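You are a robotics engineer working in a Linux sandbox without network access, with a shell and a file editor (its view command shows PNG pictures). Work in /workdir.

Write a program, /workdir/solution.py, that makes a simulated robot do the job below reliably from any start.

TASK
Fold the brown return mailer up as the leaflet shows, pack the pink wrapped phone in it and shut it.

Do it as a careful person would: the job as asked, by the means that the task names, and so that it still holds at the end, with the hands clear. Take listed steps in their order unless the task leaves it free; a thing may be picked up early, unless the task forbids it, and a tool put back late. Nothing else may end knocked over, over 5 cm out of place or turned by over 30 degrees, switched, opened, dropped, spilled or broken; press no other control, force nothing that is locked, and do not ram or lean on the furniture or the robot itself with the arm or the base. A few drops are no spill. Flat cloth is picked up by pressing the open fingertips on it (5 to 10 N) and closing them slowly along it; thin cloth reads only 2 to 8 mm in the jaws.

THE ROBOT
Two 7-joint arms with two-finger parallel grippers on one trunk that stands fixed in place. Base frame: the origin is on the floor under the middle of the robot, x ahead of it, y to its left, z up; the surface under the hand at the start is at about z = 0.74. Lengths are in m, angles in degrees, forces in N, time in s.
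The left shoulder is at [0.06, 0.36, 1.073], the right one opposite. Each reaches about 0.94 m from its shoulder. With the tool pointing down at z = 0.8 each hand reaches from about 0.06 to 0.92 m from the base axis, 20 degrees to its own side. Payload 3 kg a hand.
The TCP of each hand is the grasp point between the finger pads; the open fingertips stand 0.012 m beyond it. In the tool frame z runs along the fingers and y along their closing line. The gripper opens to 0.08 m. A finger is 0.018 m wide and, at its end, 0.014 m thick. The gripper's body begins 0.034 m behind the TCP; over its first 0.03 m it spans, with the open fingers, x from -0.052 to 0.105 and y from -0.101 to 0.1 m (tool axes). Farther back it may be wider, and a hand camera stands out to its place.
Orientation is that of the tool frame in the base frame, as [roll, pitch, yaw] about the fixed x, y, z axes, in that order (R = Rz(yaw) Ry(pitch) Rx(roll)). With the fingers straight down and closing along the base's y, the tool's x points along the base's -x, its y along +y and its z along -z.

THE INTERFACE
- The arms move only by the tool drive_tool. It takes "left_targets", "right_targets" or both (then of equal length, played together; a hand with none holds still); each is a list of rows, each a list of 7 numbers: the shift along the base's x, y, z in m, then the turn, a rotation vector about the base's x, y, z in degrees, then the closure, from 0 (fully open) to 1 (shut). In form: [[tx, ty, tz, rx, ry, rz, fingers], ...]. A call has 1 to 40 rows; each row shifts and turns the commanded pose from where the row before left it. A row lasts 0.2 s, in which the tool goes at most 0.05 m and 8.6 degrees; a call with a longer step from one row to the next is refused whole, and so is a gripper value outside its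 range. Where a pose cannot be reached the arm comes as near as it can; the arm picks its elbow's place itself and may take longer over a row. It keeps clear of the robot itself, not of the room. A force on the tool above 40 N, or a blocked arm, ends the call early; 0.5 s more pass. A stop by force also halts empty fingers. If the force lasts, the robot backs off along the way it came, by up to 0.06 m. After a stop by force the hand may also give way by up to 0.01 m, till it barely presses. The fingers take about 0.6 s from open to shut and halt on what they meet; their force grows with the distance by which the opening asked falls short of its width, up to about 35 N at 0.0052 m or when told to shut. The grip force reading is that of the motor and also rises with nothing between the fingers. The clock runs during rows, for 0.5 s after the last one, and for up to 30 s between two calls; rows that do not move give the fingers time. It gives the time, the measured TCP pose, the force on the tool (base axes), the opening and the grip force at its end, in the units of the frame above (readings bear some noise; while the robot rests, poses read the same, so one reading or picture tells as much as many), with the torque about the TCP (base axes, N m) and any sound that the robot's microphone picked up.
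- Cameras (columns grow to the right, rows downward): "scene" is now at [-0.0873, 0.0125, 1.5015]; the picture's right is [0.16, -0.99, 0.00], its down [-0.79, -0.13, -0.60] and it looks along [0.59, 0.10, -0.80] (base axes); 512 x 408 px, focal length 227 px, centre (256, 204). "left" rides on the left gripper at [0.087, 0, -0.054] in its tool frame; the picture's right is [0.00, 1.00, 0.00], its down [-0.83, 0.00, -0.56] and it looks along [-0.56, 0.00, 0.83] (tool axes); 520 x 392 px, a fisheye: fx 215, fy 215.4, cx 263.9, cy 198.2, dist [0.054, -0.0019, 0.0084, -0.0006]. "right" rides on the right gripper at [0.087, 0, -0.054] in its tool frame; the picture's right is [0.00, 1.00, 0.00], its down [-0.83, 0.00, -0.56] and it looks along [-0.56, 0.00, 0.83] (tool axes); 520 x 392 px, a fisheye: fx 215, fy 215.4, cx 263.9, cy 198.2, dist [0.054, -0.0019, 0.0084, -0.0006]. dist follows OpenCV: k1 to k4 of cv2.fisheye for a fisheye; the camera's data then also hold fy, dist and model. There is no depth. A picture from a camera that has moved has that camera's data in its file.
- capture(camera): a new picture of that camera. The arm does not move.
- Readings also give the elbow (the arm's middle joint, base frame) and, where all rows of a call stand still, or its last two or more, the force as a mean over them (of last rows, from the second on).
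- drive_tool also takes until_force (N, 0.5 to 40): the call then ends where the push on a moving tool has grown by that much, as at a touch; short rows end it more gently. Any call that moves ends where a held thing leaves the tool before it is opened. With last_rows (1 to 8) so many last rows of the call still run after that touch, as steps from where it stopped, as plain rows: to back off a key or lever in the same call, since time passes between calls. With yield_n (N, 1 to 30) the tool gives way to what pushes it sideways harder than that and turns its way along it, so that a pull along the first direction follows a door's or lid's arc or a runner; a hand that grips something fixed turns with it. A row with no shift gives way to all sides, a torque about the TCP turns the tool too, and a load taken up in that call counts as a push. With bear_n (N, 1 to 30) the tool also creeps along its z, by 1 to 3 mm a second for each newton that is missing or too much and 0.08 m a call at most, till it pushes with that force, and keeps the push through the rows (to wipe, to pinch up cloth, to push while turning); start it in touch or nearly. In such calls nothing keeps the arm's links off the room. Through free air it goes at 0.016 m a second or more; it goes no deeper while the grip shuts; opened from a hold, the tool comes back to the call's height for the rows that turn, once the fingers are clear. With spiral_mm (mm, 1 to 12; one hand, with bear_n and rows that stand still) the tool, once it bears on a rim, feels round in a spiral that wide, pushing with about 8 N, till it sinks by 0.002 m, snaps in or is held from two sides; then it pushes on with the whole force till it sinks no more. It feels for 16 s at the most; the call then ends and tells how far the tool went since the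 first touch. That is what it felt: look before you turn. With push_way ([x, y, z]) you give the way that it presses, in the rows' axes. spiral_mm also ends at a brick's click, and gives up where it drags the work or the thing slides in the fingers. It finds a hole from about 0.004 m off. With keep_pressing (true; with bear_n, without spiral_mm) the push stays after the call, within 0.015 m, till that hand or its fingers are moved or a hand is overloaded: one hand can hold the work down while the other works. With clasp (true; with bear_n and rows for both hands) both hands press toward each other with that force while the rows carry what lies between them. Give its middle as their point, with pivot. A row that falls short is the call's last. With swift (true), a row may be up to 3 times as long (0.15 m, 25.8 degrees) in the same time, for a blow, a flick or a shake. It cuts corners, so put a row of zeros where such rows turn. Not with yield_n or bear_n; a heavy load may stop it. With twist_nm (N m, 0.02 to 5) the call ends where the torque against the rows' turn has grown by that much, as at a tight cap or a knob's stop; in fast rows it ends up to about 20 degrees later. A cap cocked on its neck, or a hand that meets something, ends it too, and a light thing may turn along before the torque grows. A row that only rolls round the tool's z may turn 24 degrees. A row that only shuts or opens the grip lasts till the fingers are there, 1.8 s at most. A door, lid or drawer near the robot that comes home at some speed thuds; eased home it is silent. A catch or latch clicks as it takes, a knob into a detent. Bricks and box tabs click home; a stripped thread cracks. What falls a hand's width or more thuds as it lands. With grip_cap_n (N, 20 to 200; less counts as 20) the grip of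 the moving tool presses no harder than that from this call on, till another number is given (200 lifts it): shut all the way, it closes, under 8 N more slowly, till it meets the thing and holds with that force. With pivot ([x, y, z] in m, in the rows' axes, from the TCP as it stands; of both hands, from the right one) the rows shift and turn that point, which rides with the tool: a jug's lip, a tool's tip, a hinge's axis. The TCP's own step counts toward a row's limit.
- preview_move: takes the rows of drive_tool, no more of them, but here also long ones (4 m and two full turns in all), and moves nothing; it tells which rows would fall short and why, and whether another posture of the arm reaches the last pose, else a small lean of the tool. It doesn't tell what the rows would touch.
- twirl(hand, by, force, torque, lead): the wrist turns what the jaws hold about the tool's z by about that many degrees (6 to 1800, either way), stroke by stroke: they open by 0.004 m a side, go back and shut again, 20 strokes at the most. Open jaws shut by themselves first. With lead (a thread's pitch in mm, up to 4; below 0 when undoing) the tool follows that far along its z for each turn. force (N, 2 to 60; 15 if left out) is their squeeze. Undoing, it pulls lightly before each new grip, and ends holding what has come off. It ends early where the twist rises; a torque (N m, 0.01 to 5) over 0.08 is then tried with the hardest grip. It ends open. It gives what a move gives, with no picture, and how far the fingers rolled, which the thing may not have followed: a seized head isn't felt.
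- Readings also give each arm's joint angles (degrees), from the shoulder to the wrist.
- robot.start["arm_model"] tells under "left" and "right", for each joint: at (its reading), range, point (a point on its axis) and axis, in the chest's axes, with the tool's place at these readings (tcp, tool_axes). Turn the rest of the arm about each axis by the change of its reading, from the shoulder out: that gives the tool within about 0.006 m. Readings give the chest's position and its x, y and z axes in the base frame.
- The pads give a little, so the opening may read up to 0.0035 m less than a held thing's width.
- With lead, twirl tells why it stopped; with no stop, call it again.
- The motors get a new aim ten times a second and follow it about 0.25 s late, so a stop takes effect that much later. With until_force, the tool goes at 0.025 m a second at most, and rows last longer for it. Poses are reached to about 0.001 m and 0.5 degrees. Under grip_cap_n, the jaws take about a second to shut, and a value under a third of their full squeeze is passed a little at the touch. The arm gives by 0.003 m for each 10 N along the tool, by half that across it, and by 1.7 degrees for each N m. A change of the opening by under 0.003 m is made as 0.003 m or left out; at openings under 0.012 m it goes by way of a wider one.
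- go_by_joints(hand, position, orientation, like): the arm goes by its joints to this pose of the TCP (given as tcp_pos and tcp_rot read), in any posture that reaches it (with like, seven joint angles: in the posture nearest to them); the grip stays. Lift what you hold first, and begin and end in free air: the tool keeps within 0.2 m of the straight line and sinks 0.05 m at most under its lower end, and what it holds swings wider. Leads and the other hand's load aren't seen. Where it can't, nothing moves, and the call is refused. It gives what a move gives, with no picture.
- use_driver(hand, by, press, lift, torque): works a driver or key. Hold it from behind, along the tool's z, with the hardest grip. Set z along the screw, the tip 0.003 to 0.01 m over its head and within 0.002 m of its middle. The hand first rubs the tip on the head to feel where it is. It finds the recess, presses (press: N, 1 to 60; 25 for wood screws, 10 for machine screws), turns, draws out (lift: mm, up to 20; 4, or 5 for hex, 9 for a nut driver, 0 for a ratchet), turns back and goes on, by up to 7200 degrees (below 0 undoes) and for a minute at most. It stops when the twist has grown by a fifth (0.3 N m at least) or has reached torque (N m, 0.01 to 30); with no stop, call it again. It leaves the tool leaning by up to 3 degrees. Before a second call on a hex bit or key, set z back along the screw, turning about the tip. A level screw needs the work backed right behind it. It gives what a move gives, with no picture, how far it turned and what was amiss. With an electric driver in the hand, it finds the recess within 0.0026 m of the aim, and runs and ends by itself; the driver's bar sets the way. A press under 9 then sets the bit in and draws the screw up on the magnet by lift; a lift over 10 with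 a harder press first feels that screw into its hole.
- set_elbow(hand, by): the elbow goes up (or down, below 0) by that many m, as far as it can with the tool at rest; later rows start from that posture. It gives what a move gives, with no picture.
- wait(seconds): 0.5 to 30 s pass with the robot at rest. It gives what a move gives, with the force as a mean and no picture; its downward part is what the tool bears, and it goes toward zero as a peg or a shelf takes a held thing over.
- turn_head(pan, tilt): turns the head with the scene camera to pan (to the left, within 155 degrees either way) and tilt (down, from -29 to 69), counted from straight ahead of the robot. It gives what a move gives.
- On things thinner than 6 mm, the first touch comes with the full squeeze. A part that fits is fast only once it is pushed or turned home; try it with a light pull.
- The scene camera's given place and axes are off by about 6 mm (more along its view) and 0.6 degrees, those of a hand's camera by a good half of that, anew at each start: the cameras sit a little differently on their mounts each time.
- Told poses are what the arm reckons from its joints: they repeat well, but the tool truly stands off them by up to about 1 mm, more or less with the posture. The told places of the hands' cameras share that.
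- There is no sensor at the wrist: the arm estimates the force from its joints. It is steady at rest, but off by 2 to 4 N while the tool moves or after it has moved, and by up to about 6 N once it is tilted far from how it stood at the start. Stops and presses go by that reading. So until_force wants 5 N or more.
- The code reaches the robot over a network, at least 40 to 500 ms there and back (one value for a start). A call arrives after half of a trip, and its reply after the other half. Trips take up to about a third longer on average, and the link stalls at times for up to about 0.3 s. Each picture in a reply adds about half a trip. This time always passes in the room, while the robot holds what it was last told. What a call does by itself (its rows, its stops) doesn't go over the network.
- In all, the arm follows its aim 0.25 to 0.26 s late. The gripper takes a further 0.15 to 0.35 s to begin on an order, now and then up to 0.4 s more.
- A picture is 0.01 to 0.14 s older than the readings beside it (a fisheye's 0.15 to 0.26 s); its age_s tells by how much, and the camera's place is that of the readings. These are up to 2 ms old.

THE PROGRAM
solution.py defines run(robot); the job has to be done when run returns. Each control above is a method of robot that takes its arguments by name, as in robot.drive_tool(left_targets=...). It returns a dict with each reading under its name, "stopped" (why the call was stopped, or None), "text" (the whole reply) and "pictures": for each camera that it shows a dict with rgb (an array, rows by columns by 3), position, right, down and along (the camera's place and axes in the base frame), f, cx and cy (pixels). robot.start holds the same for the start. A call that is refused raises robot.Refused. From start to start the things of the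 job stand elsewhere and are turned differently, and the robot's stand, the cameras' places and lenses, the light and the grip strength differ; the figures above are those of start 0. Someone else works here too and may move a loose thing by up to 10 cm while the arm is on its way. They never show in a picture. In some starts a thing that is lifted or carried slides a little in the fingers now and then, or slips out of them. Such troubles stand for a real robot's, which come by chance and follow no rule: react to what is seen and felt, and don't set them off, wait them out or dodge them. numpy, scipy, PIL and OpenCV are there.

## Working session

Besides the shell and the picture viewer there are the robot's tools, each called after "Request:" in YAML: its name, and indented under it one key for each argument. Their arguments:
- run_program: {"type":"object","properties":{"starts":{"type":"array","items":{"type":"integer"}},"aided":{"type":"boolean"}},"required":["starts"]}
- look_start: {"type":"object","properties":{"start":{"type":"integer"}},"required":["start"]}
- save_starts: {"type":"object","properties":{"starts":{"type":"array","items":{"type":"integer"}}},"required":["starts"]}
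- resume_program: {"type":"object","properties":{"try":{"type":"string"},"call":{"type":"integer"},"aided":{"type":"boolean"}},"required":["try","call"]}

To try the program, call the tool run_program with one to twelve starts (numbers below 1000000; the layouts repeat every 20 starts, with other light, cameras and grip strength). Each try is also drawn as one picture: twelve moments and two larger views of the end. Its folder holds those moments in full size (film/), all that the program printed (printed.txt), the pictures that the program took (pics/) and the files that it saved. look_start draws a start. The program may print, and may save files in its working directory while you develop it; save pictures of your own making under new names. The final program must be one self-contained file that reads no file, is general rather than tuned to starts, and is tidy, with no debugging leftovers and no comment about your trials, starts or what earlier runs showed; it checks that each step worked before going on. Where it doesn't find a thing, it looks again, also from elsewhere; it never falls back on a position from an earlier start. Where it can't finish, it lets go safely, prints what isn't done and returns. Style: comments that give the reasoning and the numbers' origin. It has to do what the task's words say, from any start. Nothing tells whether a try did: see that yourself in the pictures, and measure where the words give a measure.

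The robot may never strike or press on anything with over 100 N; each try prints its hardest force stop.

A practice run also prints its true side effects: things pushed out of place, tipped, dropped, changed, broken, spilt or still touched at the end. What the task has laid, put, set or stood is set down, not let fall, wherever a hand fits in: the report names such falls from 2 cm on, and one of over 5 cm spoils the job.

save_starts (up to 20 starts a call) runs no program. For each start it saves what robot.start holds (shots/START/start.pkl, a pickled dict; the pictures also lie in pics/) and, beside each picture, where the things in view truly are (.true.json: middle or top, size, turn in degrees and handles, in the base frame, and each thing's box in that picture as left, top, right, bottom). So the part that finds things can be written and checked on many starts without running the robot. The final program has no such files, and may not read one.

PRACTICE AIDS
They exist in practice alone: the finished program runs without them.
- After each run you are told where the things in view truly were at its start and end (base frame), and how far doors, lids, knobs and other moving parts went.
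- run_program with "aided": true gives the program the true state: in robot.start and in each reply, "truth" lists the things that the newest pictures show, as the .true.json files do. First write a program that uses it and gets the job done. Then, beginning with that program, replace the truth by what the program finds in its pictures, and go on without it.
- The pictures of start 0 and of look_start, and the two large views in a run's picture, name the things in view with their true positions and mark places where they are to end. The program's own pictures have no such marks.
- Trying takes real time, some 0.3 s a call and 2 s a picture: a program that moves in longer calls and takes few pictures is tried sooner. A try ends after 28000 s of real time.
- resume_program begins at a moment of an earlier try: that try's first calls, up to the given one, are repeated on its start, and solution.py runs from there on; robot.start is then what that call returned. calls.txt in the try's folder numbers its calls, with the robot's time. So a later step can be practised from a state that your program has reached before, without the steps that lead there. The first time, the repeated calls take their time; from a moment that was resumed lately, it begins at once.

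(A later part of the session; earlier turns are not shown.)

```bash
cd /workdir; cat dev/lib2.py dev/prim.py
```

```text
import numpy as np, cv2, json, pickle
from scipy.spatial.transform import Rotation as Rot, Slerp
np.set_printoptions(precision=1,suppress=True,linewidth=200)
def rpy2R(r): return Rot.from_euler('xyz', r, degrees=True).as_matrix()
def unit(v):
    v=np.asarray(v,float); return v/np.linalg.norm(v)
def toolR(z, x):
    z=unit(z); x=np.asarray(x,float); x=unit(x-z*(x@z)); return np.column_stack([x,np.cross(z,x),z])
def Rz(a): return Rot.from_euler('z',a,degrees=True).as_matrix()
def Ry(a): return Rot.from_euler('y',a,degrees=True).as_matrix()
def Rx(a): return Rot.from_euler('x',a,degrees=True).as_matrix()
def sind(a): return np.sin(np.radians(a))
def cosd(a): return np.cos(np.radians(a))
L,Rr='left','right'
SHORT={'left ':'L','right ':'R','front ':'f','back ':'b','outer wall':'out','inner wall':'inn','wall top':'top','lid wing':'wing','tuck flap':'tuck'}
def short(n):
    n=n.replace('brown return mailer ','')
    for k,v in SHORT.items(): n=n.replace(k,v)
    return n
# ---- clearance model (mm) ----
def hand_boxes(w):
    h=w/2
    B=[('body',(-32,32,-102,102,-100,-44)),('body',(-22,22,-102,102,-44,-34)),('bbox',(-52,-26,-17,17,-83,-42)),
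       ('cam',(30,105,-18,18,-80,-44)),('l7',(-46,46,-46,46,-160,-100)),('l6',(-55,55,-55,55,-270,-160))]
    for s in (1,-1):
        y=sorted((s*h,s*(h+14))); B.append(('tip',(-9,9,y[0],y[1],-6,12.4)))
        y=sorted((s*(h+4),s*(h+26))); B.append(('fing',(-10.5,10.5,y[0],y[1],-34,-6)))
    return B
def box_pts(b,st=7):
    ax=[np.linspace(b[2*i],b[2*i+1],max(2,int((b[2*i+1]-b[2*i])/st)+2)) for i in range(3)]
    G=np.stack(np.meshgrid(*ax,indexing='ij'),-1); m=np.zeros(G.shape[:3],bool)
    m[[0,-1]]=True; m[:,[0,-1]]=True; m[:,:,[0,-1]]=True
    return G[m]
_HC={}
def hand_pts(w):
    k=round(w)
    if k not in _HC:
        P=[];N=[]
        for n,b in hand_boxes(k):
            p=box_pts(b,4 if n in('tip','fing') else 9)
            if n in('l7','l6'):
                r=np.hypot(p[:,0],p[:,1]); p[:,:2]*=np.minimum(1,b[1]/np.maximum(r,1e-6))[:,None]
            P.append(p); N+=[n]*len(p)
        _HC[k]=(np.vstack(P),np.array(N))
    return _HC[k]
def hand_sdf(Q,w):
    best=np.full(len(Q),1e9); nm=np.zeros(len(Q),int); B=hand_boxes(w)
    for i,(n,b) in enumerate(B):
        lo=np.array(b[::2],float); hi=np.array(b[1::2],float)
        d=np.maximum(lo-Q,Q-hi)
        if n in('l7','l6'): d=np.column_stack([np.hypot(Q[:,0],Q[:,1])-b[1],d[:,2]])
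        s=np.linalg.norm(np.maximum(d,0),axis=1)+np.minimum(d.max(1),0)
        nm[s<best]=i; best=np.minimum(best,s)
    return best,[B[i][0] for i in nm]
def hand_gap(a,b):
    P,N=hand_pts(a[2]); Q=(a[0]+P@a[1].T-b[0])@b[1]
    d,nm=hand_sdf(Q,b[2]); i=d.argmin(); return d[i],N[i],nm[i]
def table_gap(a):
    P,N=hand_pts(a[2]); z=a[0][2]+P@a[1][2]; m=~np.isin(N,('tip',)); i=np.where(m)[0][z[m].argmin()]; return z[i],N[i]
def card_panels(A):
    """name -> (origin, R, polygon in the panel's plane); panel v axis runs away from the hinge, z is its inner normal"""
    g=lambda k:A.get(k,0.0)
    out={'base':(np.array([0,0,1.5]),np.eye(3),[(-93.3,-51.5),(93.3,-51.5),(93.3,51.5),(-93.3,51.5)])}
    def add(n,par,p,yaw,poly):
        o,R,_=out[par]; out[n]=(o+R@[p[0],p[1],0],R@Rz(yaw)@Rx(g(n)),poly)
    rect=lambda h,d:[(-h,0),(h,0),(h,d),(-h,d)]
    add('fwall','base',(0,-51.5),180,rect(90,44)); add('bwall','base',(0,51.5),0,rect(90,45))
    add('lid','bwall',(0,45),0,rect(82,100)); add('tuck','lid',(0,100),0,rect(76,39))
    for s,n in ((-1,'L'),(1,'R')):
        add(n+'out','base',(s*93.3,0),-90*s,rect(51,45.1)); add(n+'top',n+'out',(0,45.1),0,rect(50,6.8)); add(n+'inn',n+'top',(0,6.8),0,rect(48,41.3))
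        ear=[(1.6,0),(42.6,0),(42.6,22),(28,46),(1.6,46)]
        add(n+'bear','bwall',(s*90,0),-90*s,[(-s*u,v) for u,v in ear])
        add(n+'fear','fwall',(-s*90,0),90*s,[(s*u,v) for u,v in ear])
        add(n+'wing','lid',(s*82,0),-90*s,[(-s*u,v) for u,v in [(4,0),(94,0),(94,34),(45,34),(20,22)]])
    return out
_PC={}
def card_pts(A):
    res={}
    for n,(o,R,poly) in card_panels(A).items():
        if n not in _PC:
            pl=np.array(poly,np.float32); lo,hi=pl.min(0),pl.max(0)
            G=np.stack(np.meshgrid(np.arange(lo[0],hi[0],5.),np.arange(lo[1],hi[1],5.)),-1).reshape(-1,2)
            G=G[[cv2.pointPolygonTest(pl,(float(x),float(y)),False)>=0 for x,y in G]]
            E=np.vstack([np.linspace(pl[i],pl[(i+1)%len(pl)],int(np.linalg.norm(pl[i]-pl[(i+1)%len(pl)])/3)+2) for i in range(len(pl))])
            _PC[n]=np.column_stack([np.vstack([G,E]),np.zeros(len(G)+len(E))])
        res[n]=o+_PC[n]@R.T
    return res
def card_gaps(a,A,lim=6):
    out={}
    for n,P in card_pts(A).items():
        d,nm=hand_sdf((P-a[0])@a[1],a[2]); i=d.argmin()
        if d[i]-1.5<lim: out[n]=(round(d[i]-1.5,1),nm[i])
    return out
def fi(v): return ','.join('%.0f'%x for x in v)
class Bot:
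    """all in the box frame, mm"""
    def __init__(s, robot):
        s.r=robot; s.last=robot.start
        s.p={h:np.array(s.last[h+'_tcp_pos'])*1000 for h in (L,Rr)}
        s.R={h:rpy2R(s.last[h+'_tcp_rot']) for h in (L,Rr)}
        s.g={h:float(np.clip(1-s.last[h+'_gripper_width']/0.08,0,1)) for h in (L,Rr)}
        s.o=np.array([0,0,740.3]); s.B=np.eye(3); s.ang={}; s.shown={}
    def truth(s): return {t['name']:t for t in s.last.get('truth',[])}
    def setbox(s,c=None,yaw=None):
        if c is None:
            t=s.truth()['brown return mailer']; c=np.array(t['centre'][:2])*1000
            T=s.truth(); yaw=t['yaw']
        s.o=np.array([c[0],c[1],740.3]); s.B=Rz(yaw); s.yaw=yaw
    def cur(s,h): return s.B.T@(s.p[h]-s.o), s.B.T@s.R[h]
    def meas(s,h): return s.B.T@(np.array(s.last[h+'_tcp_pos'])*1000-s.o), s.B.T@rpy2R(s.last[h+'_tcp_rot'])
    def F(s,h): return s.B.T@np.array(s.last[h+'_ft_force'])
    def rowsto(s,h,wps,v,w):
        rows=[]; p0,R0,g0=s.p[h],s.R[h],s.g[h]
        for wp in wps:
            p=s.o+s.B@np.asarray(wp[0],float) if wp[0] is not None else p0
            R=s.B@wp[1] if len(wp)>1 and wp[1] is not None else R0
            g=wp[2] if len(wp)>2 and wp[2] is not None else g0
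            d=p-p0; rv=Rot.from_matrix(R@R0.T).as_rotvec(degrees=True)
            vv=wp[3] if len(wp)>3 else v
            n=max(1,int(np.ceil(max(np.linalg.norm(d)/vv,np.linalg.norm(rv)/w)-1e-6)))
            rows+=[[*map(float,d/n/1000),*map(float,rv/n),float(g)] for _ in range(n)]
            p0,R0,g0=p,R,g
        return rows,(p0,R0,g0)
    def go(s,left=None,right=None,v=45,w=8,still=0,**kw):
        rows={}; st={h:[s.p[h].copy(),s.R[h].copy(),s.g[h]] for h in (L,Rr)}
        for h,wps in ((L,left),(Rr,right)):
            if wps is not None:
                rows[h],(s.p[h],s.R[h],s.g[h])=s.rowsto(h,wps,v,w)
        n=max(map(len,rows.values()))+still
        for h in rows: rows[h]+=[[0,0,0,0,0,0,s.g[h]]]*(n-len(rows[h]))
        s.check(st,rows,n)
        for i in range(0,n,40):
            s.last=s.r.drive_tool(**{h+'_targets':rows[h][i:i+40] for h in rows},**kw)
            s.log()
            extra=[l for l in s.last['text'].split('\n') if l and not l.startswith(('t:','left_','right_','chest','head','left joints','right joints','stops so far','sound: none'))]
            extra=[e for e in extra if not e.startswith('stopped')]
            if extra: print('   !!',extra)
            if s.last['stopped'] or any('out of reach' in e for e in extra):
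                print('STOPPED',s.last['stopped'])
                for h in rows: s.p[h]=np.array(s.last[h+'_tcp_pos'])*1000; s.R[h]=rpy2R(s.last[h+'_tcp_rot'])
                if 'left the tool' in (s.last['stopped'] or ''):
                    return s.go(left=left and left[-1:],right=right and right[-1:],v=min(v,10),w=w,still=still,**kw)
                if not kw.get('until_force'): raise SystemExit
                break
        return s.last
    def check(s,st,rows,n):
        worst=(99,); tab=(99,)
        for i in range(n):
            for h in rows:
                r=rows[h][i]; st[h]=[st[h][0]+np.array(r[:3])*1000,Rot.from_rotvec(r[3:6],degrees=True).as_matrix()@st[h][1],r[6]]
            if i%2 and i!=n-1: continue
            H={h:(st[h][0]-s.o,st[h][1],80*(1-st[h][2])) for h in st}
            if np.linalg.norm(H[L][0]-H[Rr][0])<300: worst=min(worst,(*hand_gap(H[L],H[Rr]),i))
            for h in rows: tab=min(tab,(*table_gap(H[h]),h,i))
        if worst[0]<0: print('   ## hands %.0f %s %s row %d'%worst)
        if tab[0]<-3: print('   ## table %.0f %s %s row %d'%tab)
    def log(s):
        d={k:v for k,v in s.last.items() if k not in('pictures','text','arm_model')}
        with open('log.jsonl','a') as f: f.write(json.dumps(d,default=lambda o:np.asarray(o).tolist())+'\n')
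    def joints(s,h,p,R,like):
        P=(s.o+s.B@np.asarray(p,float))/1000; Rw=s.B@R
        s.last=s.r.go_by_joints(hand=h,position=[float(x) for x in P],orientation=[float(x) for x in Rot.from_matrix(Rw).as_euler('xyz',degrees=True)],like=[float(x) for x in like])
        s.p[h]=P*1000; s.R[h]=Rw; s.log()
    def sync(s,*hs):
        for h in hs: s.p[h]=np.array(s.last[h+'_tcp_pos'])*1000
    def mv(s,h,wps,**kw): return s.go(**{h:wps},**kw)
    def rep(s,tag='',hs=(L,Rr),only=None):
        T=s.truth(); a={short(k):int(t['now']) for k,t in T.items() if 'now' in t and abs(t['now']-s.shown.get(k,0))>1.5}
        s.shown.update({k:t['now'] for k,t in T.items() if short(k) in a})
        m=T.get('brown return mailer'); angs(s)
        bx=(fi(s.B.T@(np.array(m['centre'])*1000-s.o)),round(m['yaw']-s.yaw),m['tilt']) if m else ''
        print(tag,*[f"{h[0]}:{fi(s.meas(h)[0])} F{fi(s.F(h))} w{s.last[h+'_gripper_width']*1000:.0f}" for h in hs],' '.join('%s=%d'%kv for kv in sorted(a.items())),'|',*bx)
    def cap(s,c):
        r=s.r.capture(camera=c)
        if 'truth' in r: s.last=dict(s.last,truth=r['truth'])
        return r['pictures'][c]

def dn(x,y,z,R=None,g=None): return [([x,y,z+22],R,g,25),([x,y,z+7],None,None,8),([x,y,z],None,None,1.5)]
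def at(P,R,loc): return np.asarray(P,float)-R@np.asarray(loc,float)
def angs(b):
    b.ang.update({short(k):t['now'] for k,t in b.truth().items() if 'now' in t}); return dict(b.ang)
Z=np.array([0,0,1.])
def Rflap(u,t,cam):
    """closing line along u (outward), tilted by t so that the outer finger is higher; camera toward cam"""
    u=np.asarray(u,float); return toolR(-Z*cosd(t)+u*sind(t),cam)
def G(w): return float(np.clip(1-w/80,0,1))
def onehand(H,u,cam,Lf,top=65,depth=3.5,gap=4,dth=6,push=0.6,slide=0.6):
    """H: point on the hinge line (z=0). returns approach pose and rows"""
    H=np.array([H[0],H[1],0.]); u=np.array([u[0],u[1],0.])
    def pose(A,B):
        d=A-B; t=np.degrees(np.arctan2(d[1],d[0])); w=np.hypot(*d)-14
        e=d/np.hypot(*d); m=A-e*w/2
        R=Rflap(u,t,cam); return (H+u*m[0]+Z*m[1]-R[:,2]*12.4,R,G(w))
    A0=Lf+gap; B0=A0-93.9; zB=3-depth; zA=zB-1.6
    W=[pose(np.array([A0,zA]),np.array([B0,zB]))]
    n=3
    for i in range(1,n+1): W.append(pose(np.array([A0-(gap+1.5)*i/n,zA]),np.array([B0+(gap+1.5)*i/n,zB])))
    B1=B0+gap+1.5
    for i,a in enumerate(np.arange(dth,top+0.1,dth)):
        k=min(i+1,6)
        W.append(pose(np.array([Lf*cosd(a)-1.5-push*k,zA+Lf*sind(a)+min(a,20)/20*(depth-1)]),np.array([B1+slide*k,zB])))
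    # the jaws lag the arm by about a row
    W=[(p,R,W[min(i+1,len(W)-1)][2] if i else g) for i,(p,R,g) in enumerate(W)]
    return W
def pose_now(b):
    m=b.truth()['brown return mailer']; return b.B.T@(np.array(m['centre'])*1000-b.o),m['yaw']-b.yaw
def padpose(H,u,cam,U,z,t=-3,w=80):
    """outer finger's toe at distance U outside the hinge point H, height z"""
    u=np.array([u[0],u[1],0.]); R=Rflap(u,t,cam); e=u*cosd(t)+Z*sind(t)
    return (np.array([H[0],H[1],0.])+u*U+Z*z-e*w/2-R[:,2]*12.4,R,G(w))
def strut(H,u,cam,Lf,pre,top,z0=0.4,dth=6,gap=5,dwell=2):
    W=[padpose(H,u,cam,Lf+gap,z0)]
    W+=[padpose(H,u,cam,Lf+gap-(gap+pre)*k/3,z0) for k in (1,2,3)]+[padpose(H,u,cam,Lf-pre,z0)]*dwell
    for a in np.arange(dth,top+.1,dth):
        r=Lf-pre*np.interp(a,[0,20,60],[1,1,0.3]); W.append(padpose(H,u,cam,r*cosd(a),z0+r*sind(a)))
    return W
def brief(b): return {k:round(v) for k,v in angs(b).items() if abs(v)>1.5}
def strutB(H,u,cam,Lf,pre,top,depth=2.5,dth=6,gap=5,dwell=2):
    """outer pad lifts the edge while the inner finger's heel rides on the parent panel"""
    def P(U,z): return padpose(H,u,cam,U,z,np.degrees(np.arcsin((z-3+depth)/94)))
    z0=-depth+0.6
    W=[P(Lf+gap,z0)]+[P(Lf+gap-(gap+pre)*k/3,z0) for k in (1,2,3)]+[P(Lf-pre,z0)]*dwell
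    for a in np.arange(dth,top+.1,dth):
        r=Lf-pre*np.interp(a,[0,20,60],[1,1.1,0.4]); W.append(P(r*cosd(a),z0+(Lf-pre*np.interp(a,[0,20,60],[0,0,.4]))*sind(a)))
    return W
def holdpose(P,d,tilt=15,w=56,depth=9):
    """two fingertips pressed on the card at P; the hand leans toward d (camera side)"""
    d=np.array([d[0],d[1],0.]); R=toolR(-Z*cosd(tilt)-d*sind(tilt),d)
    return (at([P[0],P[1],3-depth],R,[9,0,12.4]),R,G(w))
up=lambda w,h=90:(w[0]+[0,0,h],w[1],w[2])
def off(w,v): return (w[0]+np.asarray(v,float),w[1],w[2])
def side(H,u,U,z,t=0,w=56,cam=1):
    """fingers side by side along the hinge; their inner lower corner at U outside the hinge, height z; hand leans outward by t"""
    u=np.array([u[0],u[1],0.]); R=toolR(-Z*cosd(t)-u*sind(t),cam*u)
    return (np.array([H[0],H[1],0.])+u*U+Z*z-R@[-9*cam,0,12.4],R,G(w))
def prise(H,u,Lf,Fr,Fn,top,dth=6,w=56,cam=1,z0=-0.3,ch=0.7,gap=5,dwell=2):
    W=[side(H,u,Lf+gap,z0,-2,w,cam)]
    W+=[side(H,u,Lf+gap-(gap+ch*Fr)*k/3,z0,-2,w,cam) for k in (1,2,3)]; W+=W[-1:]*dwell
    for a in np.arange(dth,top+.1,dth):
        fn=Fn*np.interp(a,[0,11,60],[0,1,1.3]); fu=-Fr*cosd(a)-fn*sind(a); fz=-Fr*sind(a)+fn*cosd(a)
        W.append(side(H,u,Lf*cosd(a)+ch*fu,1+Lf*sind(a)+0.33*fz,-2,w,cam))
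    return W
def ready(b):
    if type(b.r).__name__=="Fake": return
    Y=np.array([0,1.,0])
    for h,s in ((L,1),(Rr,-1)):
        R=toolR(-Z*cosd(20)+s*Y*sind(20),s*Y); R=toolR(-Z*cosd(20)-s*Y*sind(-20)*-1,s*Y) if 0 else toolR(-Z*cosd(20)+s*Y*sind(20),s*Y)
        b.last=b.r.go_by_joints(hand=h,position=[0.46,0.15*s,0.92],orientation=[float(x) for x in Rot.from_matrix(R).as_euler('xyz',degrees=True)],like=[10,10,20,140,-30,48,-38])
        q=b.last[h+'_joint angles']
        b.last=b.r.set_elbow(hand=h,by=-0.05); print(h,np.round(q),b.last[h+'_elbow'])
        b.p[h]=np.array(b.last[h+'_tcp_pos'])*1000; b.R[h]=R
def jt(b): print('   q',np.round(b.last['left_joint angles']),np.round(b.last['right_joint angles']))
def sweep(H,u,Lf,ths,ts,ss,w=56,cam=1):
    """finger sides fold a flap: its edge lies on their face s above the corner, then the corner rides on the flap"""
    W=[]
    for a,t,s in zip(ths,ts,ss):
        e=np.array([cosd(a),sind(a)]); o=np.array([1.5*sind(a),1.5-1.5*cosd(a)])
        C=o+Lf*e-s*np.array([sind(t),cosd(t)]) if a+t<90 else o+(Lf-s)*e
        W.append(side(H,u,C[0],C[1],t,w,cam))
    return W
def way(b,v): return [float(x) for x in b.B@np.asarray(v,float)]
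def carry(b,c,yaw,N=6):
    """both hands, clasping, take the box frame's origin to c and turn it to yaw"""
    d=np.array([c[0],c[1],740.3])-b.o; da=(yaw-b.yaw+180)%360-180
    n=int(max(np.linalg.norm(d)/15,abs(da)/4,1))+1
    rows=[[0,0,0,0,0,0,b.g[L]]]*3+[[*map(float,d/n/1000),0,0,float(da/n),b.g[L]]]*n
    pv=(b.o-np.array(b.last['right_tcp_pos'])*1000)/1000; pv[2]=0
    b.last=b.r.drive_tool(left_targets=rows,right_targets=rows,clasp=True,bear_n=N,pivot=[float(x) for x in pv])
    print(b.last['stopped'],[l for l in b.last['text'].split('\n') if not l.startswith(('t:','left_','right_','chest','head'))])
    b.sync(L,Rr)
    for h in (L,Rr): b.R[h]=Rz(da)@b.R[h]
    b.setbox(c,yaw)
def edgelift(H,u,cam,Lf,angles,pre=3.0,tmax=25):
    """pad on the edge, rolling outward into a ramp as the edge rises"""
    W=[]
    for a in angles:
        h=Lf*sind(a); t=-float(np.clip(4+1.3*h,4,tmax)); r=Lf-pre
        W.append(padpose(H,u,cam,r*cosd(a),-0.2+h*0.985+1.0,t,56))
    return W
def hold(P,d,tilt=12,w=64,depth=8.5,z0=22):
    Hp=holdpose(P,d,tilt,w,depth); p=Hp[0]
    return [(p+[0,0,depth+z0],Hp[1],Hp[2]),(p+[0,0,depth+4],None,None,8),(p,None,None,2.5)]
Yv=np.array([0,1.,0]); Xv=np.array([1.,0,0])
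def lift(b,h,d=50,side=(0,0,0)):
    p=b.cur(h)[0]; return [(p+Z*13,None,None,5),(p+Z*d+side,)]
def s1(b):
    H,u,cam,Lf=[25,51.5],-Yv,[-1,0,0],146.9
    A=hold([22,82],[0,1],22); P0=padpose(H,u,cam,Lf+6,0.8,-4,46)
    b.go(right=[up(P0)],left=[up(A[0],60)]); b.cap('right'); b.setbox(); b.sync(L,Rr)
    b.go(right=dn(*P0[0]),left=A); b.rep('down')
    P=lambda a,pre:padpose(H,u,cam,(Lf-pre)*cosd(a),0.8+(Lf-pre)*sind(a),-4,46)
    b.go(right=[(P(0,0)[0],None,None,3),(P(0,4.3)[0],None,None,1.5)]+[P(a,4.3) for a in (0,1,3,6,10,14,18,22,26,30,34,38,42)]+[P(37,2),P(31,0),P(25,-2),P(20,-12)]); b.rep('rel')
def s2(b,log=True):
    F=[-22,-50.4]; u=-Yv
    T=lambda a:np.interp(a,[22,60,100,140,172],[26,35,35,28,6])
    S=lambda ths:sweep(F,u,44,ths,[T(a) for a in ths],[np.interp(a,[22,45,130,172],[7,6,11,11]) for a in ths],w=70,cam=1)
    r0=S([20])[0]
    b.go(right=[off(r0,u*25+Z*25),off(r0,u*25),(r0[0],None,None,8)]); b.rep('ramp')
    A2=hold([22,16],[0,1],20,depth=9.5,z0=20)
    b.go(left=lift(b,L,40)+A2); b.rep('press')
    b.go(right=S(list(range(26,141,6)))); b.rep('s140')
    b.go(left=lift(b,L,60,(0,60,0))); b.rep('gone')
    b.go(right=S([144,147,150]),still=3); b.rep('150'); b.last=b.r.wait(seconds=20); b.rep('held')
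    b.go(right=S(list(range(144,69,-6)))+[off(S([70])[0],u*20+Z*40)]); b.rep('back'); b.cap('right'); b.rep()
def s3(b):
    Bk=[-30,51.5]; u=Yv
    def S(ths):
        return sweep(Bk,u,183,ths,[np.interp(a,[10,30,90,135,160],[26,45,48,28,15]) for a in ths],[np.interp(a,[10,45,85,135,160],[9,9,14,90,95]) for a in ths],w=70,cam=1)
    r0=S([9])[0]; A=hold([-160,0],[-1,0],22,w=72,depth=9.5,z0=70)
    b.go(left=[off(r0,u*25+Z*60),off(r0,u*25)],right=[up(A[0],50)]+A); b.rep('ready')
    for a in (25,50,75,100,125,150):
        b.go(left=S([a-20,a-15,a-10,a-5,a] if a>25 else [9,12,16,20,25])); b.rep('b%d'%a)
    b.go(left=S([153,156]),still=3); b.rep('156'); b.last=b.r.wait(seconds=10)
    b.go(left=S(list(range(150,69,-6)))); b.rep('back'); b.cap('scene'); b.rep()
def cage(b,pair,c,yaw):
    E=[([0,235.3],Yv),([0,-95.4],-Yv)] if pair=='y' else [([186.5,0],Xv),([-186.5,0],-Xv)]
    if (b.B@E[0][1])[1]<0: E=E[::-1]
    P=lambda U,z:[side(H,u,U,z,0,58,1) for H,u in E]
    l,r=P(8,1.0); b.go(left=[up(l,70)],right=[up(r,70)]); b.sync(L,Rr)
    l2,r2=P(-1.2,1.0); l3,r3=P(-1.4,7)
    b.go(left=dn(*l[0])+[(l2[0],None,None,3),(l3[0],None,None,3)],right=dn(*r[0])+[(r2[0],None,None,3),(r3[0],None,None,3)]); b.rep('caged')
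    d=b.B.T@(np.array([c[0],c[1],740.3])-b.o); da=(yaw-b.yaw+180)%360-180
    n=int(max(np.linalg.norm(d)/8,abs(da)/2,1))+1
    T=lambda w,f:(Rz(da*f)@w[0]+d*f,Rz(da*f)@w[1],w[2])
    fs=np.arange(1,n+1)/n
    b.go(left=[T(l3,f) for f in fs],right=[T(r3,f) for f in fs]); b.rep('there')
    l,r=P(8,5)
    b.go(left=[T(l,1),up(T(l,1),70)],right=[T(r,1),up(T(r,1),70)])
    b.setbox(c,yaw); b.cap('left'); b.rep('slid'); b.setbox()
def panel(b,n,u,v):
    o,R,_=card_panels(angs(b))[n]; return o+R@[u,v,0],R
def park(b,h):
    s=1 if h==L else -1
    p=b.B.T@(np.array([430,s*300,980.])-b.o); R=b.B.T@toolR(-Z,[-1,0,0])
    return (p,R,0)
def turn(b,c,yaw):
    P,_=panel(b,'tuck',0,39); R=toolR(-Z,[-1,0,0])
    p=P-Z*8
    b.go(right=lift(b,Rr,120,(-10,0,0))+[park(b,Rr)],left=[(p+[0,60,50],),(p+Z*45,R,G(50))]); 
    b.go(left=[(p,None,None,15),(p,None,1)],still=2); b.rep('pinched')
    d=b.B.T@(np.array([c[0],c[1],740.3])-b.o); da=(yaw-b.yaw+180)%360-180
    T=lambda f,z:(Rz(da*f)@p+d*f+Z*z,Rz(da*f)@R)
    b.go(left=[(p+Z*15,None,None,8)]+[T(f,15) for f in np.arange(1,15)/14]+[T(1,15),(*T(1,0),None,4),(*T(1,0),G(50)),(*T(1,0),G(50)),T(1,50)])
    b.setbox(c,yaw); b.cap('left'); b.rep('turned'); b.setbox()
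def earpose(s,f,a0,c0,wall=85,t=58,z=23):
    u=Xv*s; R=toolR(-Z*cosd(t)-u*sind(t),Z); zl=z+9*sind(t)
    yh=f*(51.5+zl/np.tan(np.radians(wall)))
    return (np.array([s*(90+a0),yh-f*(c0-14),zl])-R@[9,0,12.4],R,1)
def ears(b,s,end=-11):
    W,H=(Rr,L) if s>0 else (L,Rr); A=angs(b)
    Hd=hold([-20*s,-8],[0,-1],8,w=76,depth=9.5,z0=60)
    E=lambda f,a,c:earpose(s,f,a,c,A['fwall' if f<0 else 'bwall'])
    e0=E(-1,30,-10)
    b.go(**{W:[off(e0,[s*60,-20,120]),off(e0,[0,0,40]),e0]})
    b.go(**{H:[off(Hd[0],[-s*30,-30,120])]+Hd}); b.rep('hold')
    for a,c in ((29,10),(24,28),(12,42),(0,46),(end,46)):
        b.go(**{W:[(*E(-1,a,c),10)]}); b.rep('f%d,%d'%(a,c))
    b.go(**{W:[(*E(-1,20,46),12),E(-1,58,46),E(1,58,-20),E(1,34,-20)]}); b.rep('rel')
    for a,c in ((34,10),(32,28),(22,44),(0,46),(end,46)):
        b.go(**{W:[(*E(1,a,c),10)]}); b.rep('b%d,%d'%(a,c))
    b.go(**{W:[(*E(1,20,46),12),E(1,58,46),off(E(1,58,46),[s*40,-20,100])]}); b.rep('rel')
    b.go(**{H:lift(b,H,70)+[off(Hd[0],[-s*60,-30,130])]}); b.cap('scene'); b.rep('done')
def usq(b,ths,pre,t=0,z0=1.0,w=58):
    P=lambda a,pre,dz=0:[side([s*93.3,0],Xv*s,(93.2-pre)*cosd(a),z0+dz+(93.2-pre)*sind(a),t,w,1) for s in (-1,1)]
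    l,r=P(0,-8); b.go(left=[up(l,100),up(l,40)],right=[up(r,100),up(r,40)]); b.sync(L,Rr)
    l2,r2=P(0,pre)
    b.go(left=dn(*l[0])+[(l2[0],None,None,3)],right=dn(*r[0])+[(r2[0],None,None,3)]); b.rep('caged')
    for grp in ths:
        W=[P(a,pre) for a in grp]; b.go(left=[w[0] for w in W],right=[w[1] for w in W]); b.rep('u%d'%grp[-1])
    return P
def pinchpose(s,w):
    """holder for side s: pinches the front wall near its other end"""
    u=-s*Xv; R=Rx(2)@toolR(-Z*cosd(22)-u*sind(22),u)
    return (np.array([-s*42,-52.2,25])-R@[0,0,12.4],R,G(w))
def wpose(s,x,z,t=0,w=44,corner='back'):
    R=toolR(-Z*cosd(t)-s*Xv*sind(t),-Yv); e=s*Xv*cosd(t)-Z*sind(t)
    return (np.array([s*x,0,z])+e*(w/2+(14 if corner=='back' else 0))-R[:,2]*12.4,R,G(w))
def ear2pose(s,f,a0,c0,wall=81):
    t=28 if f>0 else 3; z=22 if f>0 else 12
    R=toolR(-Z*cosd(t)+Yv*sind(t),-Yv); yh=f*(51.5+z/np.tan(np.radians(wall)))
    return (np.array([s*(90+a0+54),yh-f*c0,z+(5 if f>0 else 0)])-R@[-9*f,0,12.4],R,0)
def ears2(b,s,end=(-31,8)):
    W,H=(Rr,L) if s>0 else (L,Rr)
    Hd=hold([-100*s,0],[0,-1],8,w=76,depth=9,z0=60)
    E=lambda f,a,c:ear2pose(s,f,a,c)
    e0=E(-1,34,20)
    b.go(**{W:[off(e0,[s*30,-20,120]),off(e0,[0,0,40]),e0],H:[off(Hd[0],[-s*30,-30,90])]+Hd}); b.cap(W); b.rep('hold')
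    for f in (-1,1):
        b.go(**{W:[E(f,34,20)]+[(*E(f,a,c),10) for a,c in ((0,24),(-18,25),(-28,16),end)]},still=2); b.rep('in')
        b.go(**{W:[(*E(f,a,c),12) for a,c in ((-22,22),(0,26),(34,24))]}); b.rep('out')
    b.go(**{W:[off(E(1,34,24),[s*30,-20,100])],H:lift(b,H,70)+[off(Hd[0],[-s*60,-30,100])]}); b.cap('scene'); b.rep('done')
def floatside(b,s):
    W,H=(Rr,L) if s>0 else (L,Rr)
    p,R,g=pinchpose(s,48); u=Xv*s
    S=lambda ths:sweep([s*93.3,-22],u,93.2,ths,[np.interp(a,[10,35],[26,35]) for a in ths],[np.interp(a,[10,30],[11,12]) for a in ths],w=0,cam=1)
    r0=S([16])[0]
    b.go(**{H:[(p+[-s*30,-10,110],R,g),(p+Z*35,),(p,None,None,12),(p,None,1)],W:[off(r0,u*40+Z*100),off(r0,u*25+Z*25),(*off(r0,u*25),8)]},still=2); b.rep('pinch')
    c=np.array([0,52.5,0]); T=lambda a:(c+Rx(-a)@(p-c),Rx(-a)@R)
    b.go(**{H:[T(a) for a in (3,8,14,20,26)]}); b.cap(W); b.rep('tilted')
    b.go(**{W:[(r0[0],None,None,8)]}); b.rep('under')
    b.go(**{H:[T(a) for a in (19,14,9,5,2,0)]+[(p-Z*1.5,)]}); b.rep('down')
    for grp in ((19,24,30),(35,40,45,50),(55,60,65)):
        b.go(**{W:S(grp)}); b.rep('r%d'%grp[-1])
    b.go(**{W:S([58,50,42,34])+[off(S([34])[0],u*30+Z*10)]}); b.rep('rel')
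def rollover(b,s):
    W,H=(Rr,L) if s>0 else (L,Rr)
    def A(a):
        t=np.interp(a,[20,50,80],[15,12,0]); d=10
        return wpose(s,93.3+93.2*cosd(a)+1.5*sind(a)-d*sind(t),1.5+93.2*sind(a)-1.5*cosd(a)-d*cosd(t),t)
    def Bq(ps):
        r=np.interp(ps,[0,50,90],[32,32,41])+6.8; return wpose(s,93.3-r*sind(ps)+1.5*cosd(ps),46.6+r*cosd(ps)+1.5*sind(ps))
    a0=A(26)
    b.go(**{W:[off(a0,[s*30,0,40]),off(a0,[s*15,0,0])]}); b.cap(W); b.rep('ready')
    for grp in ((26,32,38,44),(50,55,60,66),(72,78,84,90)):
        b.go(**{W:[A(a) for a in grp]}); b.rep('a%d'%grp[-1])
    b.cap(W)
    for grp in ((10,20,30),(40,50,60),(70,80,90)):
        b.go(**{W:[Bq(a) for a in grp]}); b.rep('p%d'%grp[-1])
    b.cap(W)
    b.go(**{W:[(*wpose(s,59,38,corner='pad'),5)]}); b.rep('z38')
    b.go(**{W:[(*wpose(s,61,26,w=36,corner='pad'),5)]}); b.rep('z26')
    for x,z in ((66,18),(70.5,13.5),(75,10.5),(79,8.5),(83,7),(87,6.5)):
        b.go(**{W:[(*wpose(s,x,z,w=95.5-x,corner='pad'),4)]},still=1); b.rep('x%d'%x); ra(b,'R' if s>0 else 'L')
    b.cap(W)
    b.go(**{W:[(None,None,G(26))]},still=2); b.rep('open')
    b.go(**{W:[(b.cur(W)[0]+Z*58,None,None,10)]})
    P=lambda z:(np.array([s*95,0,z+12.4]),toolR(-Z,-Yv),1)
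    b.go(**{W:[P(62)]},still=3); b.go(**{W:[(*P(50),6),(*P(42),2)]},still=1); b.rep('ridge'); ra(b,'R' if s>0 else 'L')
    b.go(**{W:[P(70)],H:[(None,None,G(40))]},still=2)
    b.go(**{W:[off(P(130),[s*80,0,0])],H:lift(b,H,70)+[(b.cur(H)[0]+[-s*80,-20,120],)]})
def ra(b,S='R'): print('     ',{k:round(v,1) for k,v in b.ang.items() if k[0]==S and k[1:] in('out','top','inn') or 'wall' in k})
def press_wall(b,h,F,u,top,r=35,t=16,hold_s=15):
    """press a wall that leans at about 135 on to `top`, by the measured height of the fingertips"""
    zt=lambda a:1.5+r*sind(a)-1.5*cosd(a); U=lambda a:r*cosd(a)+1.5*sind(a)
    P=lambda a,dz:side(F,u,U(a),zt(a)-dz,t,70)
    err=lambda:b.meas(h)[0][2]-P(top,0)[0][2]
    dz=0
    for k in range(8):
        b.go(**{h:[(*P(top,dz),2)]},still=1); b.rep('dz%.1f'%dz,(h,))
        if err()<0.7 or b.F(h)[2]>28: break
        dz+=min(3,err()+1)
    b.go(**{h:[(*P(top,1.5),4)]}); b.last=b.r.wait(seconds=hold_s); b.rep('held',(h,))
def tap(b,s,yend=38):
    W=Rr if s>0 else L; R=toolR(-Z,-Yv)
    P=lambda y,z:(np.array([s*60,y+9+1.5,z+12.4]),R,1)
    c=b.cur(W)[0]
    b.go(**{W:[(np.array([c[0],c[1],210.]),),P(135,205),P(135,162),(*P(yend,162),15)]},still=1); b.rep('tap')
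    b.go(**{W:[P(75,162),P(75,205),off(P(0,205),[s*140,0,0])]}); b.cap('scene'); b.rep('tapped')
def frontpinch(s,x,lean,w,z=25):
    u=s*Xv; R=Rx(1.5)@toolR(-Z*cosd(lean)-u*sind(lean),u)
    return (np.array([s*x,-52.0,z])-R@[0,0,12.4],R,G(w))
HL=np.array([0,52.3,46.5])
def onlid(lam,w):
    """pose given for the upright lid, turned with the lid by lam (forward)"""
    return (HL+Rx(lam)@(w[0]-HL),Rx(lam)@w[1],w[2])
def toppinch(s,w,du=0,x=55):
    R=toolR(-Z*cosd(4)+s*Xv*sind(4),-s*Xv)
    return (HL+[s*x,0,98+du]-R[:,2]*12.4,R,G(w))
def wingpose(s,x,n,w,u=62,tau=20):
    """front finger's pad-side tip corner at x, n in front of the lid's mid-plane"""
    R=toolR(-s*Xv*cosd(tau)-Z*sind(tau),-Z)
    return (HL+[s*(x+9*sind(tau)),-n+w/2,u]-R[:,2]*12.4,R,G(w))
def wing(b,s,wait=20):
    W=Rr if s>0 else L; w=50
    def C1(a,r): return wingpose(s,82+r*cosd(a)+1.5*sind(a),r*sind(a)-1.5*cosd(a)-14,w)
    def C2(a,r,w=w): return wingpose(s,82+r*cosd(a)+1.5*sind(a),r*sind(a)-1.5*cosd(a),w)
    c0=C1(-20,24)
    b.go(**{W:[off(c0,[s*70,-30,40]),off(c0,[s*40,0,0]),c0]}); b.cap(W); b.rep('behind'); jt(b)
    for grp in (((-10,24),(0,24),(10,24),(20,24)),((30,24),(40,25),(50,27),(60,29)),((70,33),(80,37),(90,40))):
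        b.go(**{W:[C1(*g) for g in grp]}); b.rep('w%d'%grp[-1][0])
    b.go(**{W:[C2(a,26) for a in (100,110,120,130,140)]}); b.rep('w140')
    b.go(**{W:[C2(145,28,30),wingpose(s,52,15,24),wingpose(s,50,12,16)]}); b.rep('in')
    p,R,g=wingpose(s,50,4.5,6)
    b.go(**{W:[(p,R,1)]},still=3); b.rep('squeezed')
    if wait: b.last=b.r.wait(seconds=wait); b.rep('waited')
def wingoff(b,s):
    W=Rr if s>0 else L
    b.go(**{W:[(*wingpose(s,52,22,36),6),(*wingpose(s,70,26,40),10),(*wingpose(s,100,26,40),10),wingpose(s,150,26,40,u=90)]}); b.rep('off')
def drag(b,h,c,yaw,dz=3):
    p,R=b.cur(h); d=b.B.T@(np.array([c[0],c[1],740.3])-b.o); da=(yaw-b.yaw+180)%360-180
    n=int(max(np.linalg.norm(d)/10,abs(da)/4))+1
    T=lambda f,z:(Rz(da*f)@p+d*f+Z*z,Rz(da*f)@R)
    b.go(**{h:[(*T(0,dz),None,3)]+[T(f,dz) for f in np.arange(1,n+1)/n]+[(*T(1,0),None,3)]}); b.setbox(c,yaw); b.rep('dragged')
def tuckpose(s,u,n,w=50,x=25):
    R=toolR(-Z,-s*Xv)
    return (HL+[s*x,-n+w/2,u+12.4],R,G(w))
def tuck(b,s,top=125):
    W=L if s>0 else Rr
    C1=lambda a,r:tuckpose(s,100+r*cosd(a)+1.5*sind(a),r*sind(a)-1.5*cosd(a)-14)
    C2=lambda a,r:tuckpose(s,100+r*cosd(a)+1.5*sind(a),r*sind(a)-1.5*cosd(a))
    c0=C1(-18,33)
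    b.go(**{W:[off(c0,[0,0,25]),c0]}); b.rep('behind')
    for grp in (((-9,32),(0,32),(10,32),(20,32)),((30,32),(40,32),(50,33),(60,35)),((70,38),(80,42),(90,45))):
        b.go(**{W:[C1(*g) for g in grp]}); b.rep('t%d'%grp[-1][0])
    b.go(**{W:[C2(a,31) for a in range(100,top+1,5)]},still=2); b.rep('t%d'%top)
    b.go(**{W:[C2(a,31) for a in range(top-10,89,-10)]+[tuckpose(s,125,31),tuckpose(s,170,31)]}); b.rep('rel')
def lidpress(lam,u,gap=0,t=25,w=60):
    R=toolR(-Z*cosd(t)-Yv*sind(t),Yv); U=Rx(lam)@Z; N=Rx(lam)@Yv
    return (HL+u*U+(1.5+gap+9*abs(R[:,0]@N))*N-R[:,2]*12.4,R,G(w))
def tuckpush(y,z,t=20,w=60):
    R=toolR(-Z*cosd(t)+Yv*sind(t),-Yv)
    return (np.array([0,y,z])-R@[-9,0,12.4],R,G(w))
def ontuck(th,be,r):
    a=be-th; return (HL[1]-99.8*cosd(th)-r*cosd(a)-1.5*sind(a),HL[2]+99.8*sind(th)-r*sind(a)+1.5*cosd(a))
def pulltuck(lam,be=62,r=8,gap=-1.5,t=None,w=60):
    if t is None: t=np.clip(lam-35,0,28)
    R=toolR(-Z*cosd(t)+Yv*sind(t),-Yv); D=Rx(lam+be)@Z; N=Rx(lam+be)@Yv
    return (HL+99.8*(Rx(lam)@Z)+r*D+(1.5+gap+9*abs(R[:,0]@N))*N-R[:,2]*12.4,R,G(w))
def hook(th,dy=0,dz=0,t=36,w=59):
    """rear fingertip against the back wall, front fingertip on the lid that stands th open"""
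    R=toolR(-Z*cosd(t)-Yv*sind(t),-Xv); e=np.array([0,cosd(t),-sind(t)])
    y=53.5-w*cosd(t); z=HL[2]+(HL[1]-y)*np.tan(np.radians(th))+1.5/cosd(th)
    return (np.array([0,y+dy,z+dz])+e*w/2-R[:,2]*12.4,R,G(w))
```

```bash
cd /workdir; for f in e44 e50 e51 e52 e53 e54 e55 e56; do echo "#### $f"; cat dev/$f.py; done
```

```text
#### e44
def run(robot):
    b=Bot(robot); b.cap('left'); b.setbox(); b.rep('start')
    Bk=[-30,51.5]; u=Yv
    def S(ths,rs=None):
        return sweep(Bk,u,183,ths,[np.interp(a,[10,30,90,135,160],[26,45,48,24,15]) for a in ths],[183-r for r in rs] if rs else [np.interp(a,[10,45,85,135,160],[9,9,14,90,95]) for a in ths],w=70,cam=1)
    b.go(left=S([128,131,134,136,137,138],[96,84,72,60,48,36]),right=lift(b,Rr,60,(-40,0,0))); b.rep('slid')
    press_wall(b,L,Bk,u,150)
    b.go(left=S([148,142,136,130,124,118,112,106,100,94,88,82],[36,38,42,48,56,66,78,92,108,126,146,165])+[off(S([80])[0],u*20+Z*30)]); b.rep('back'); b.cap('scene'); b.rep()
#### e50
def run(robot):
    b=Bot(robot); b.cap('left'); b.setbox(); b.g[Rr]=1; s=-1; W=L
    P=lambda z,w:(np.array([s*90.2,0,z+12.4]),toolR(-Z,-Yv),G(w))
    for w in (11.5,11,10.5,10,9.5,10,10.5):
        b.go(**{W:[P(12,16)]},still=1)
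        b.go(**{W:[P(12,w),P(12,w),P(12,w),P(10,w),P(8,w)]},still=1); print(w,b.last[W+'_gripper_width'],b.last[W+'_grasp_force'],b.last['t']); angs(b); ra(b,'L')
#### e51
def run(robot):
    b=Bot(robot); b.cap('left'); b.setbox(); b.g[Rr]=1; s=-1; W=L; H=Rr
    b.go(**{W:[(None,None,G(26))]},still=2)
    b.go(**{W:[(b.cur(W)[0]+Z*56,None,None,10)]})
    P=lambda z:(np.array([s*95,-8,z+12.4]),toolR(-Z,-Yv),1)
    b.go(**{W:[P(62)]},still=3); b.go(**{W:[(*P(50),6),(*P(42),2)]},still=1); b.rep('ridge'); ra(b,'L')
    b.go(**{W:[P(70)],H:[(None,None,G(40))]},still=2)
    p,R,g=frontpinch(-1,70,33,44)
    b.go(left=[off(P(120),[-30,-30,0]),(p+Z*70,R,g)],right=lift(b,H,70)+[(b.cur(H)[0]+[120,-20,130],)])
    b.go(left=[(p+Z*35,),(p,None,None,12),(p,None,1)],still=2); b.rep('held'); jt(b)
    b.cap('scene'); ph=b.truth()['pink wrapped phone']; c=b.B.T@(np.array(ph['centre'])*1000-b.o); a=ph['yaw']-b.yaw
    d=Rz(a)@Xv
    if d@[1,-1,0]<0: d=-d
    Rp=toolR(-Z,d); q=np.array([c[0],c[1],10+12.4])
    b.go(right=[(q+Z*110,Rp,0),(q+Z*30,),(q,None,None,12),(q,None,1)],still=2); b.rep('grip'); jt(b)
    Rq=toolR(-Z,Xv); t=np.array([4,0,13+12.4])
    b.go(right=[(q+Z*20,None,None,8),(q+Z*90,),(t+[150,-60,75],Rq),(t+[0,-60,60],)]); b.rep('front'); jt(b)
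    for w in ([0,-40,58],[0,-20,56],[0,0,55],[0,0,40],[0,0,25],[0,0,12],[0,0,5],[0,0,0]):
        b.go(right=[(t+w,None,None,8)]); b.cap('scene') if w[2]==55 else 0; b.rep(str(w))
    b.cap('left')
    b.go(right=[(None,None,G(62))],still=2); b.rep('open')
    b.go(right=[(t+Z*30,None,None,8),(t+Z*55,None,None,10),(t+[0,-60,70],None,None,15),(t+[120,-80,120],)]); b.cap('scene'); b.rep('out')
    print(b.truth().get('pink wrapped phone'))
#### e52
def run(robot):
    b=Bot(robot); b.cap('left'); b.setbox(); s=-1; W=L; H=Rr
    p,R,g=frontpinch(-1,56,32,44,28)
    b.go(left=[(np.array([-125,-38,132]),),(p+Z*70,R,g)],right=lift(b,H,70)+[(b.cur(H)[0]+[120,-20,130],)])
    b.go(left=[(p+Z*35,),(p,None,None,12),(p,None,1)],still=2); b.rep('held'); jt(b)
    c=b.B.T@(np.array([650,-125,751])-b.o); a=176-b.yaw
    d=Rz(a)@Xv
    if d@[1,-1,0]<0: d=-d
    Rp=toolR(-Z,d); q=np.array([c[0],c[1],10+12.4])
    b.go(right=[(q+Z*110,Rp,0),(q+Z*30,),(q,None,None,12),(q,None,1)],still=2); b.cap('right'); b.rep('grip'); jt(b)
    Rq=toolR(-Z,Xv); t=np.array([6,0,13+12.4])
    b.go(right=[(q+Z*20,None,None,8),(q+Z*90,),(t+[150,-60,75],Rq),(t+[0,-60,60],)]); b.cap('left'); b.rep('front'); jt(b)
    for w in ([0,-40,58],[0,-20,56],[0,0,55],[0,0,40],[0,0,25],[0,0,12],[0,0,5],[0,0,0]):
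        b.go(right=[(t+w,None,None,8)]); b.cap('right') if w[2]==55 else 0; b.rep(str(w))
    b.cap('right')
    b.go(right=[(None,None,G(62))],still=2); b.rep('open')
    b.go(right=[(t+Z*30,None,None,8),(t+Z*55,None,None,10),(t+[0,-60,70],None,None,15),(t+[120,-80,120],)]); b.cap('scene'); b.rep('out')
    print(b.truth().get('pink wrapped phone'))
#### e53
def run(robot):
    b=Bot(robot); b.cap('scene'); b.setbox(); b.g[L]=1; lam=angs(b)['lid']
    s=-1
    b.go(right=[(np.array([200,-80,200]),)])
    drag(b,L,[420,35],-90); b.setbox()
    b.go(left=[(None,None,G(36))],still=2)
    c=b.cur(L); b.go(left=[(c[0]-c[1][:,2]*45,None,None,15),(c[0]+[-150,-10,110],)])
    b.go(right=[(np.array([40,20,250]),toppinch(s,60)[1]),onlid(lam,toppinch(s,60,50))]); jt(b)
    b.go(right=[(*onlid(lam,toppinch(s,60,0)),12),onlid(lam,toppinch(s,0,0))],still=2); b.cap('scene'); b.rep('top')
    b.go(right=[onlid(a,toppinch(s,0,-0.5)) for a in np.linspace(lam,0,8)[1:]]); b.rep('upright')
    wing(b,s); wingoff(b,s); b.cap('scene'); b.rep()
#### e54
def run(robot):
    b=Bot(robot); b.cap('scene'); b.setbox(); b.g[Rr]=1
    s=1
    b.go(right=[(None,None,G(60))],still=3)
    c=b.cur(Rr)[0]; b.go(right=[(c+Z*60,),(np.array([230,0,230]),)]); b.cap('scene'); b.rep('free'); b.setbox(); lam=angs(b)['lid']
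    b.joints(L,[-120,40,260],toppinch(s,60)[1],[10,10,20,140,-30,48,-38])
    b.go(left=[(np.array([20,40,240]),toppinch(s,60)[1],G(60)),onlid(lam,toppinch(s,60,50))]); jt(b)
    b.go(left=[(*onlid(lam,toppinch(s,60,0)),12),onlid(lam,toppinch(s,0,0))],still=2); b.cap('scene'); b.rep('top')
    b.go(left=[onlid(a,toppinch(s,0,-0.5)) for a in np.linspace(lam,0,5)[1:]]); b.rep('upright')
    wing(b,s,0)
    b.go(left=[(None,None,G(40))],still=2); b.go(left=[toppinch(s,50,50)]); b.cap('scene'); b.rep('free')
    tuck(b,s); wingoff(b,s); b.cap('scene'); b.rep()
#### e55
def run(robot):
    b=Bot(robot); b.cap('scene'); b.setbox(); lam=angs(b)['lid']
    p0=lidpress(lam,88,14); q0=tuckpush(-57,33,35)
    b.go(left=[(np.array([0,130,260]),p0[1],p0[2]),off(p0,[0,15,50]),p0],right=[(np.array([200,-60,200]),)]); jt(b)
    b.joints(Rr,*off(q0,[40,-50,110])[:2],[30,20,20,150,-20,60,40]); b.go(right=[off(q0,[0,-40,40]),off(q0,[0,-10,0]),(*q0,5)]); jt(b); b.cap('right'); b.rep('ready')
    b.o=b.o+b.B@[0,-4,0]
    U=lambda a:np.interp(a,[0,30,60,78,90],[88,76,42,42,60]); D=lambda a:-np.interp(a,[0,40,60],[0,1,2])
    for grp in ((-8,-2,4,10),(15,20,25),(30,35,39)):
        b.go(left=[lidpress(a,U(a),D(a)) for a in grp]); b.rep('l%d'%grp[-1])
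    b.go(right=[tuckpush(-100,45,35),tuckpush(-110,100)])
    for grp in ((44,48),(52,56,60)):
        b.go(left=[lidpress(a,U(a),D(a)) for a in grp]); b.rep('l%d'%grp[-1])
    b.cap('right')
    T=lambda be,r=29,th=30:tuckpush(*ontuck(th,be,r))
    b.go(right=[T(35,32)]); b.rep('over')
    for grp in ((45,55,65,75),(85,95),(102,108,112)):
        b.go(right=[T(a) for a in grp]); b.rep('t%d'%grp[-1])
    for th,y,z in ((26,-40,60),(22,-41.5,56),(18,-44,54),(15,-46.5,54)):
        b.go(left=[(*lidpress(90-th,42,-2),2)],right=[(*tuckpush(y,z),2)]); b.rep('th%d'%th)
    b.cap('right')
    b.go(right=[(*tuckpush(-60,58),5),tuckpush(-120,100)]); b.rep('away')
    for a in (80,85,90):
        b.go(left=[(*lidpress(a,U(a),-3),4)]); b.rep('l%d'%a)
    b.go(left=[(*lidpress(90,80,-3),5)]); b.rep('home'); b.cap('right')
    b.go(left=[(*lidpress(90,80,10),4),lidpress(90,60,100)]); b.rep('free'); b.last=b.r.wait(seconds=10); b.cap('scene'); b.rep('end')
#### e56
def run(robot):
    b=Bot(robot); b.cap('scene'); b.setbox(); lam=angs(b)['lid']
    h0=hook(30,5,0); q0=pulltuck(lam,gap=10)
    b.go(left=[(np.array([-160,80,280]),),off(h0,[-260,60,130])],right=[(np.array([200,-60,220]),)]); jt(b)
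    b.joints(Rr,*off(q0,[60,-60,70])[:2],[30,20,20,150,-20,60,40]); b.go(right=[off(q0,[0,0,40]),(*q0,10)]); jt(b); b.cap('right'); b.rep('ready')
    for grp in ((lam,lam+4,lam+8,0),(5,10,15,20),(25,30,35,40),(45,50,55,60)):
        b.go(right=[(*pulltuck(a),8) for a in grp]); b.rep('l%d'%grp[-1])
    b.go(left=[off(h0,[-60,50,70]),off(h0,[0,30,40]),off(h0,[0,4,6]),(*h0,3)]); b.rep('hook'); jt(b)
    b.o=b.o+b.B@[0,5,0]
    b.cap('right')
    T=lambda be,r=29,th=30:tuckpush(*ontuck(th,be,r),28)
    b.go(right=[off(pulltuck(60),[0,-12,8]),T(45,32)],left=[(*hook(30,0,-1.5),2)]); b.rep('over')
    for grp in ((55,65,75),(85,95),(102,108,112)):
        b.go(right=[T(a) for a in grp]); b.rep('t%d'%grp[-1])
    for th,y,z in ((26,-39,61),(22,-41,58),(18,-44,57),(15,-46.5,57)):
        b.go(left=[(*hook(th,0,-2),2)],right=[(*tuckpush(y,z,28),2)]); b.rep('th%d'%th)
    b.cap('right')
    b.go(right=[(*tuckpush(-60,60,28),5),tuckpush(-120,100)]); b.rep('away')
    for a,t,w in ((10,28,62),(5,20,66),(0,12,72)):
        b.go(left=[(*hook(a,0,-2.5,t,w),3)]); b.rep('l%d'%a)
    b.go(left=[(*hook(0,0,-4.5,12,72),2)]); b.rep('home'); b.cap('right')
    b.go(left=[(*hook(0,3,10,12,72),3),hook(0,3,100,12,72)]); b.rep('free'); b.last=b.r.wait(seconds=10); b.cap('scene'); b.rep('end')
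```

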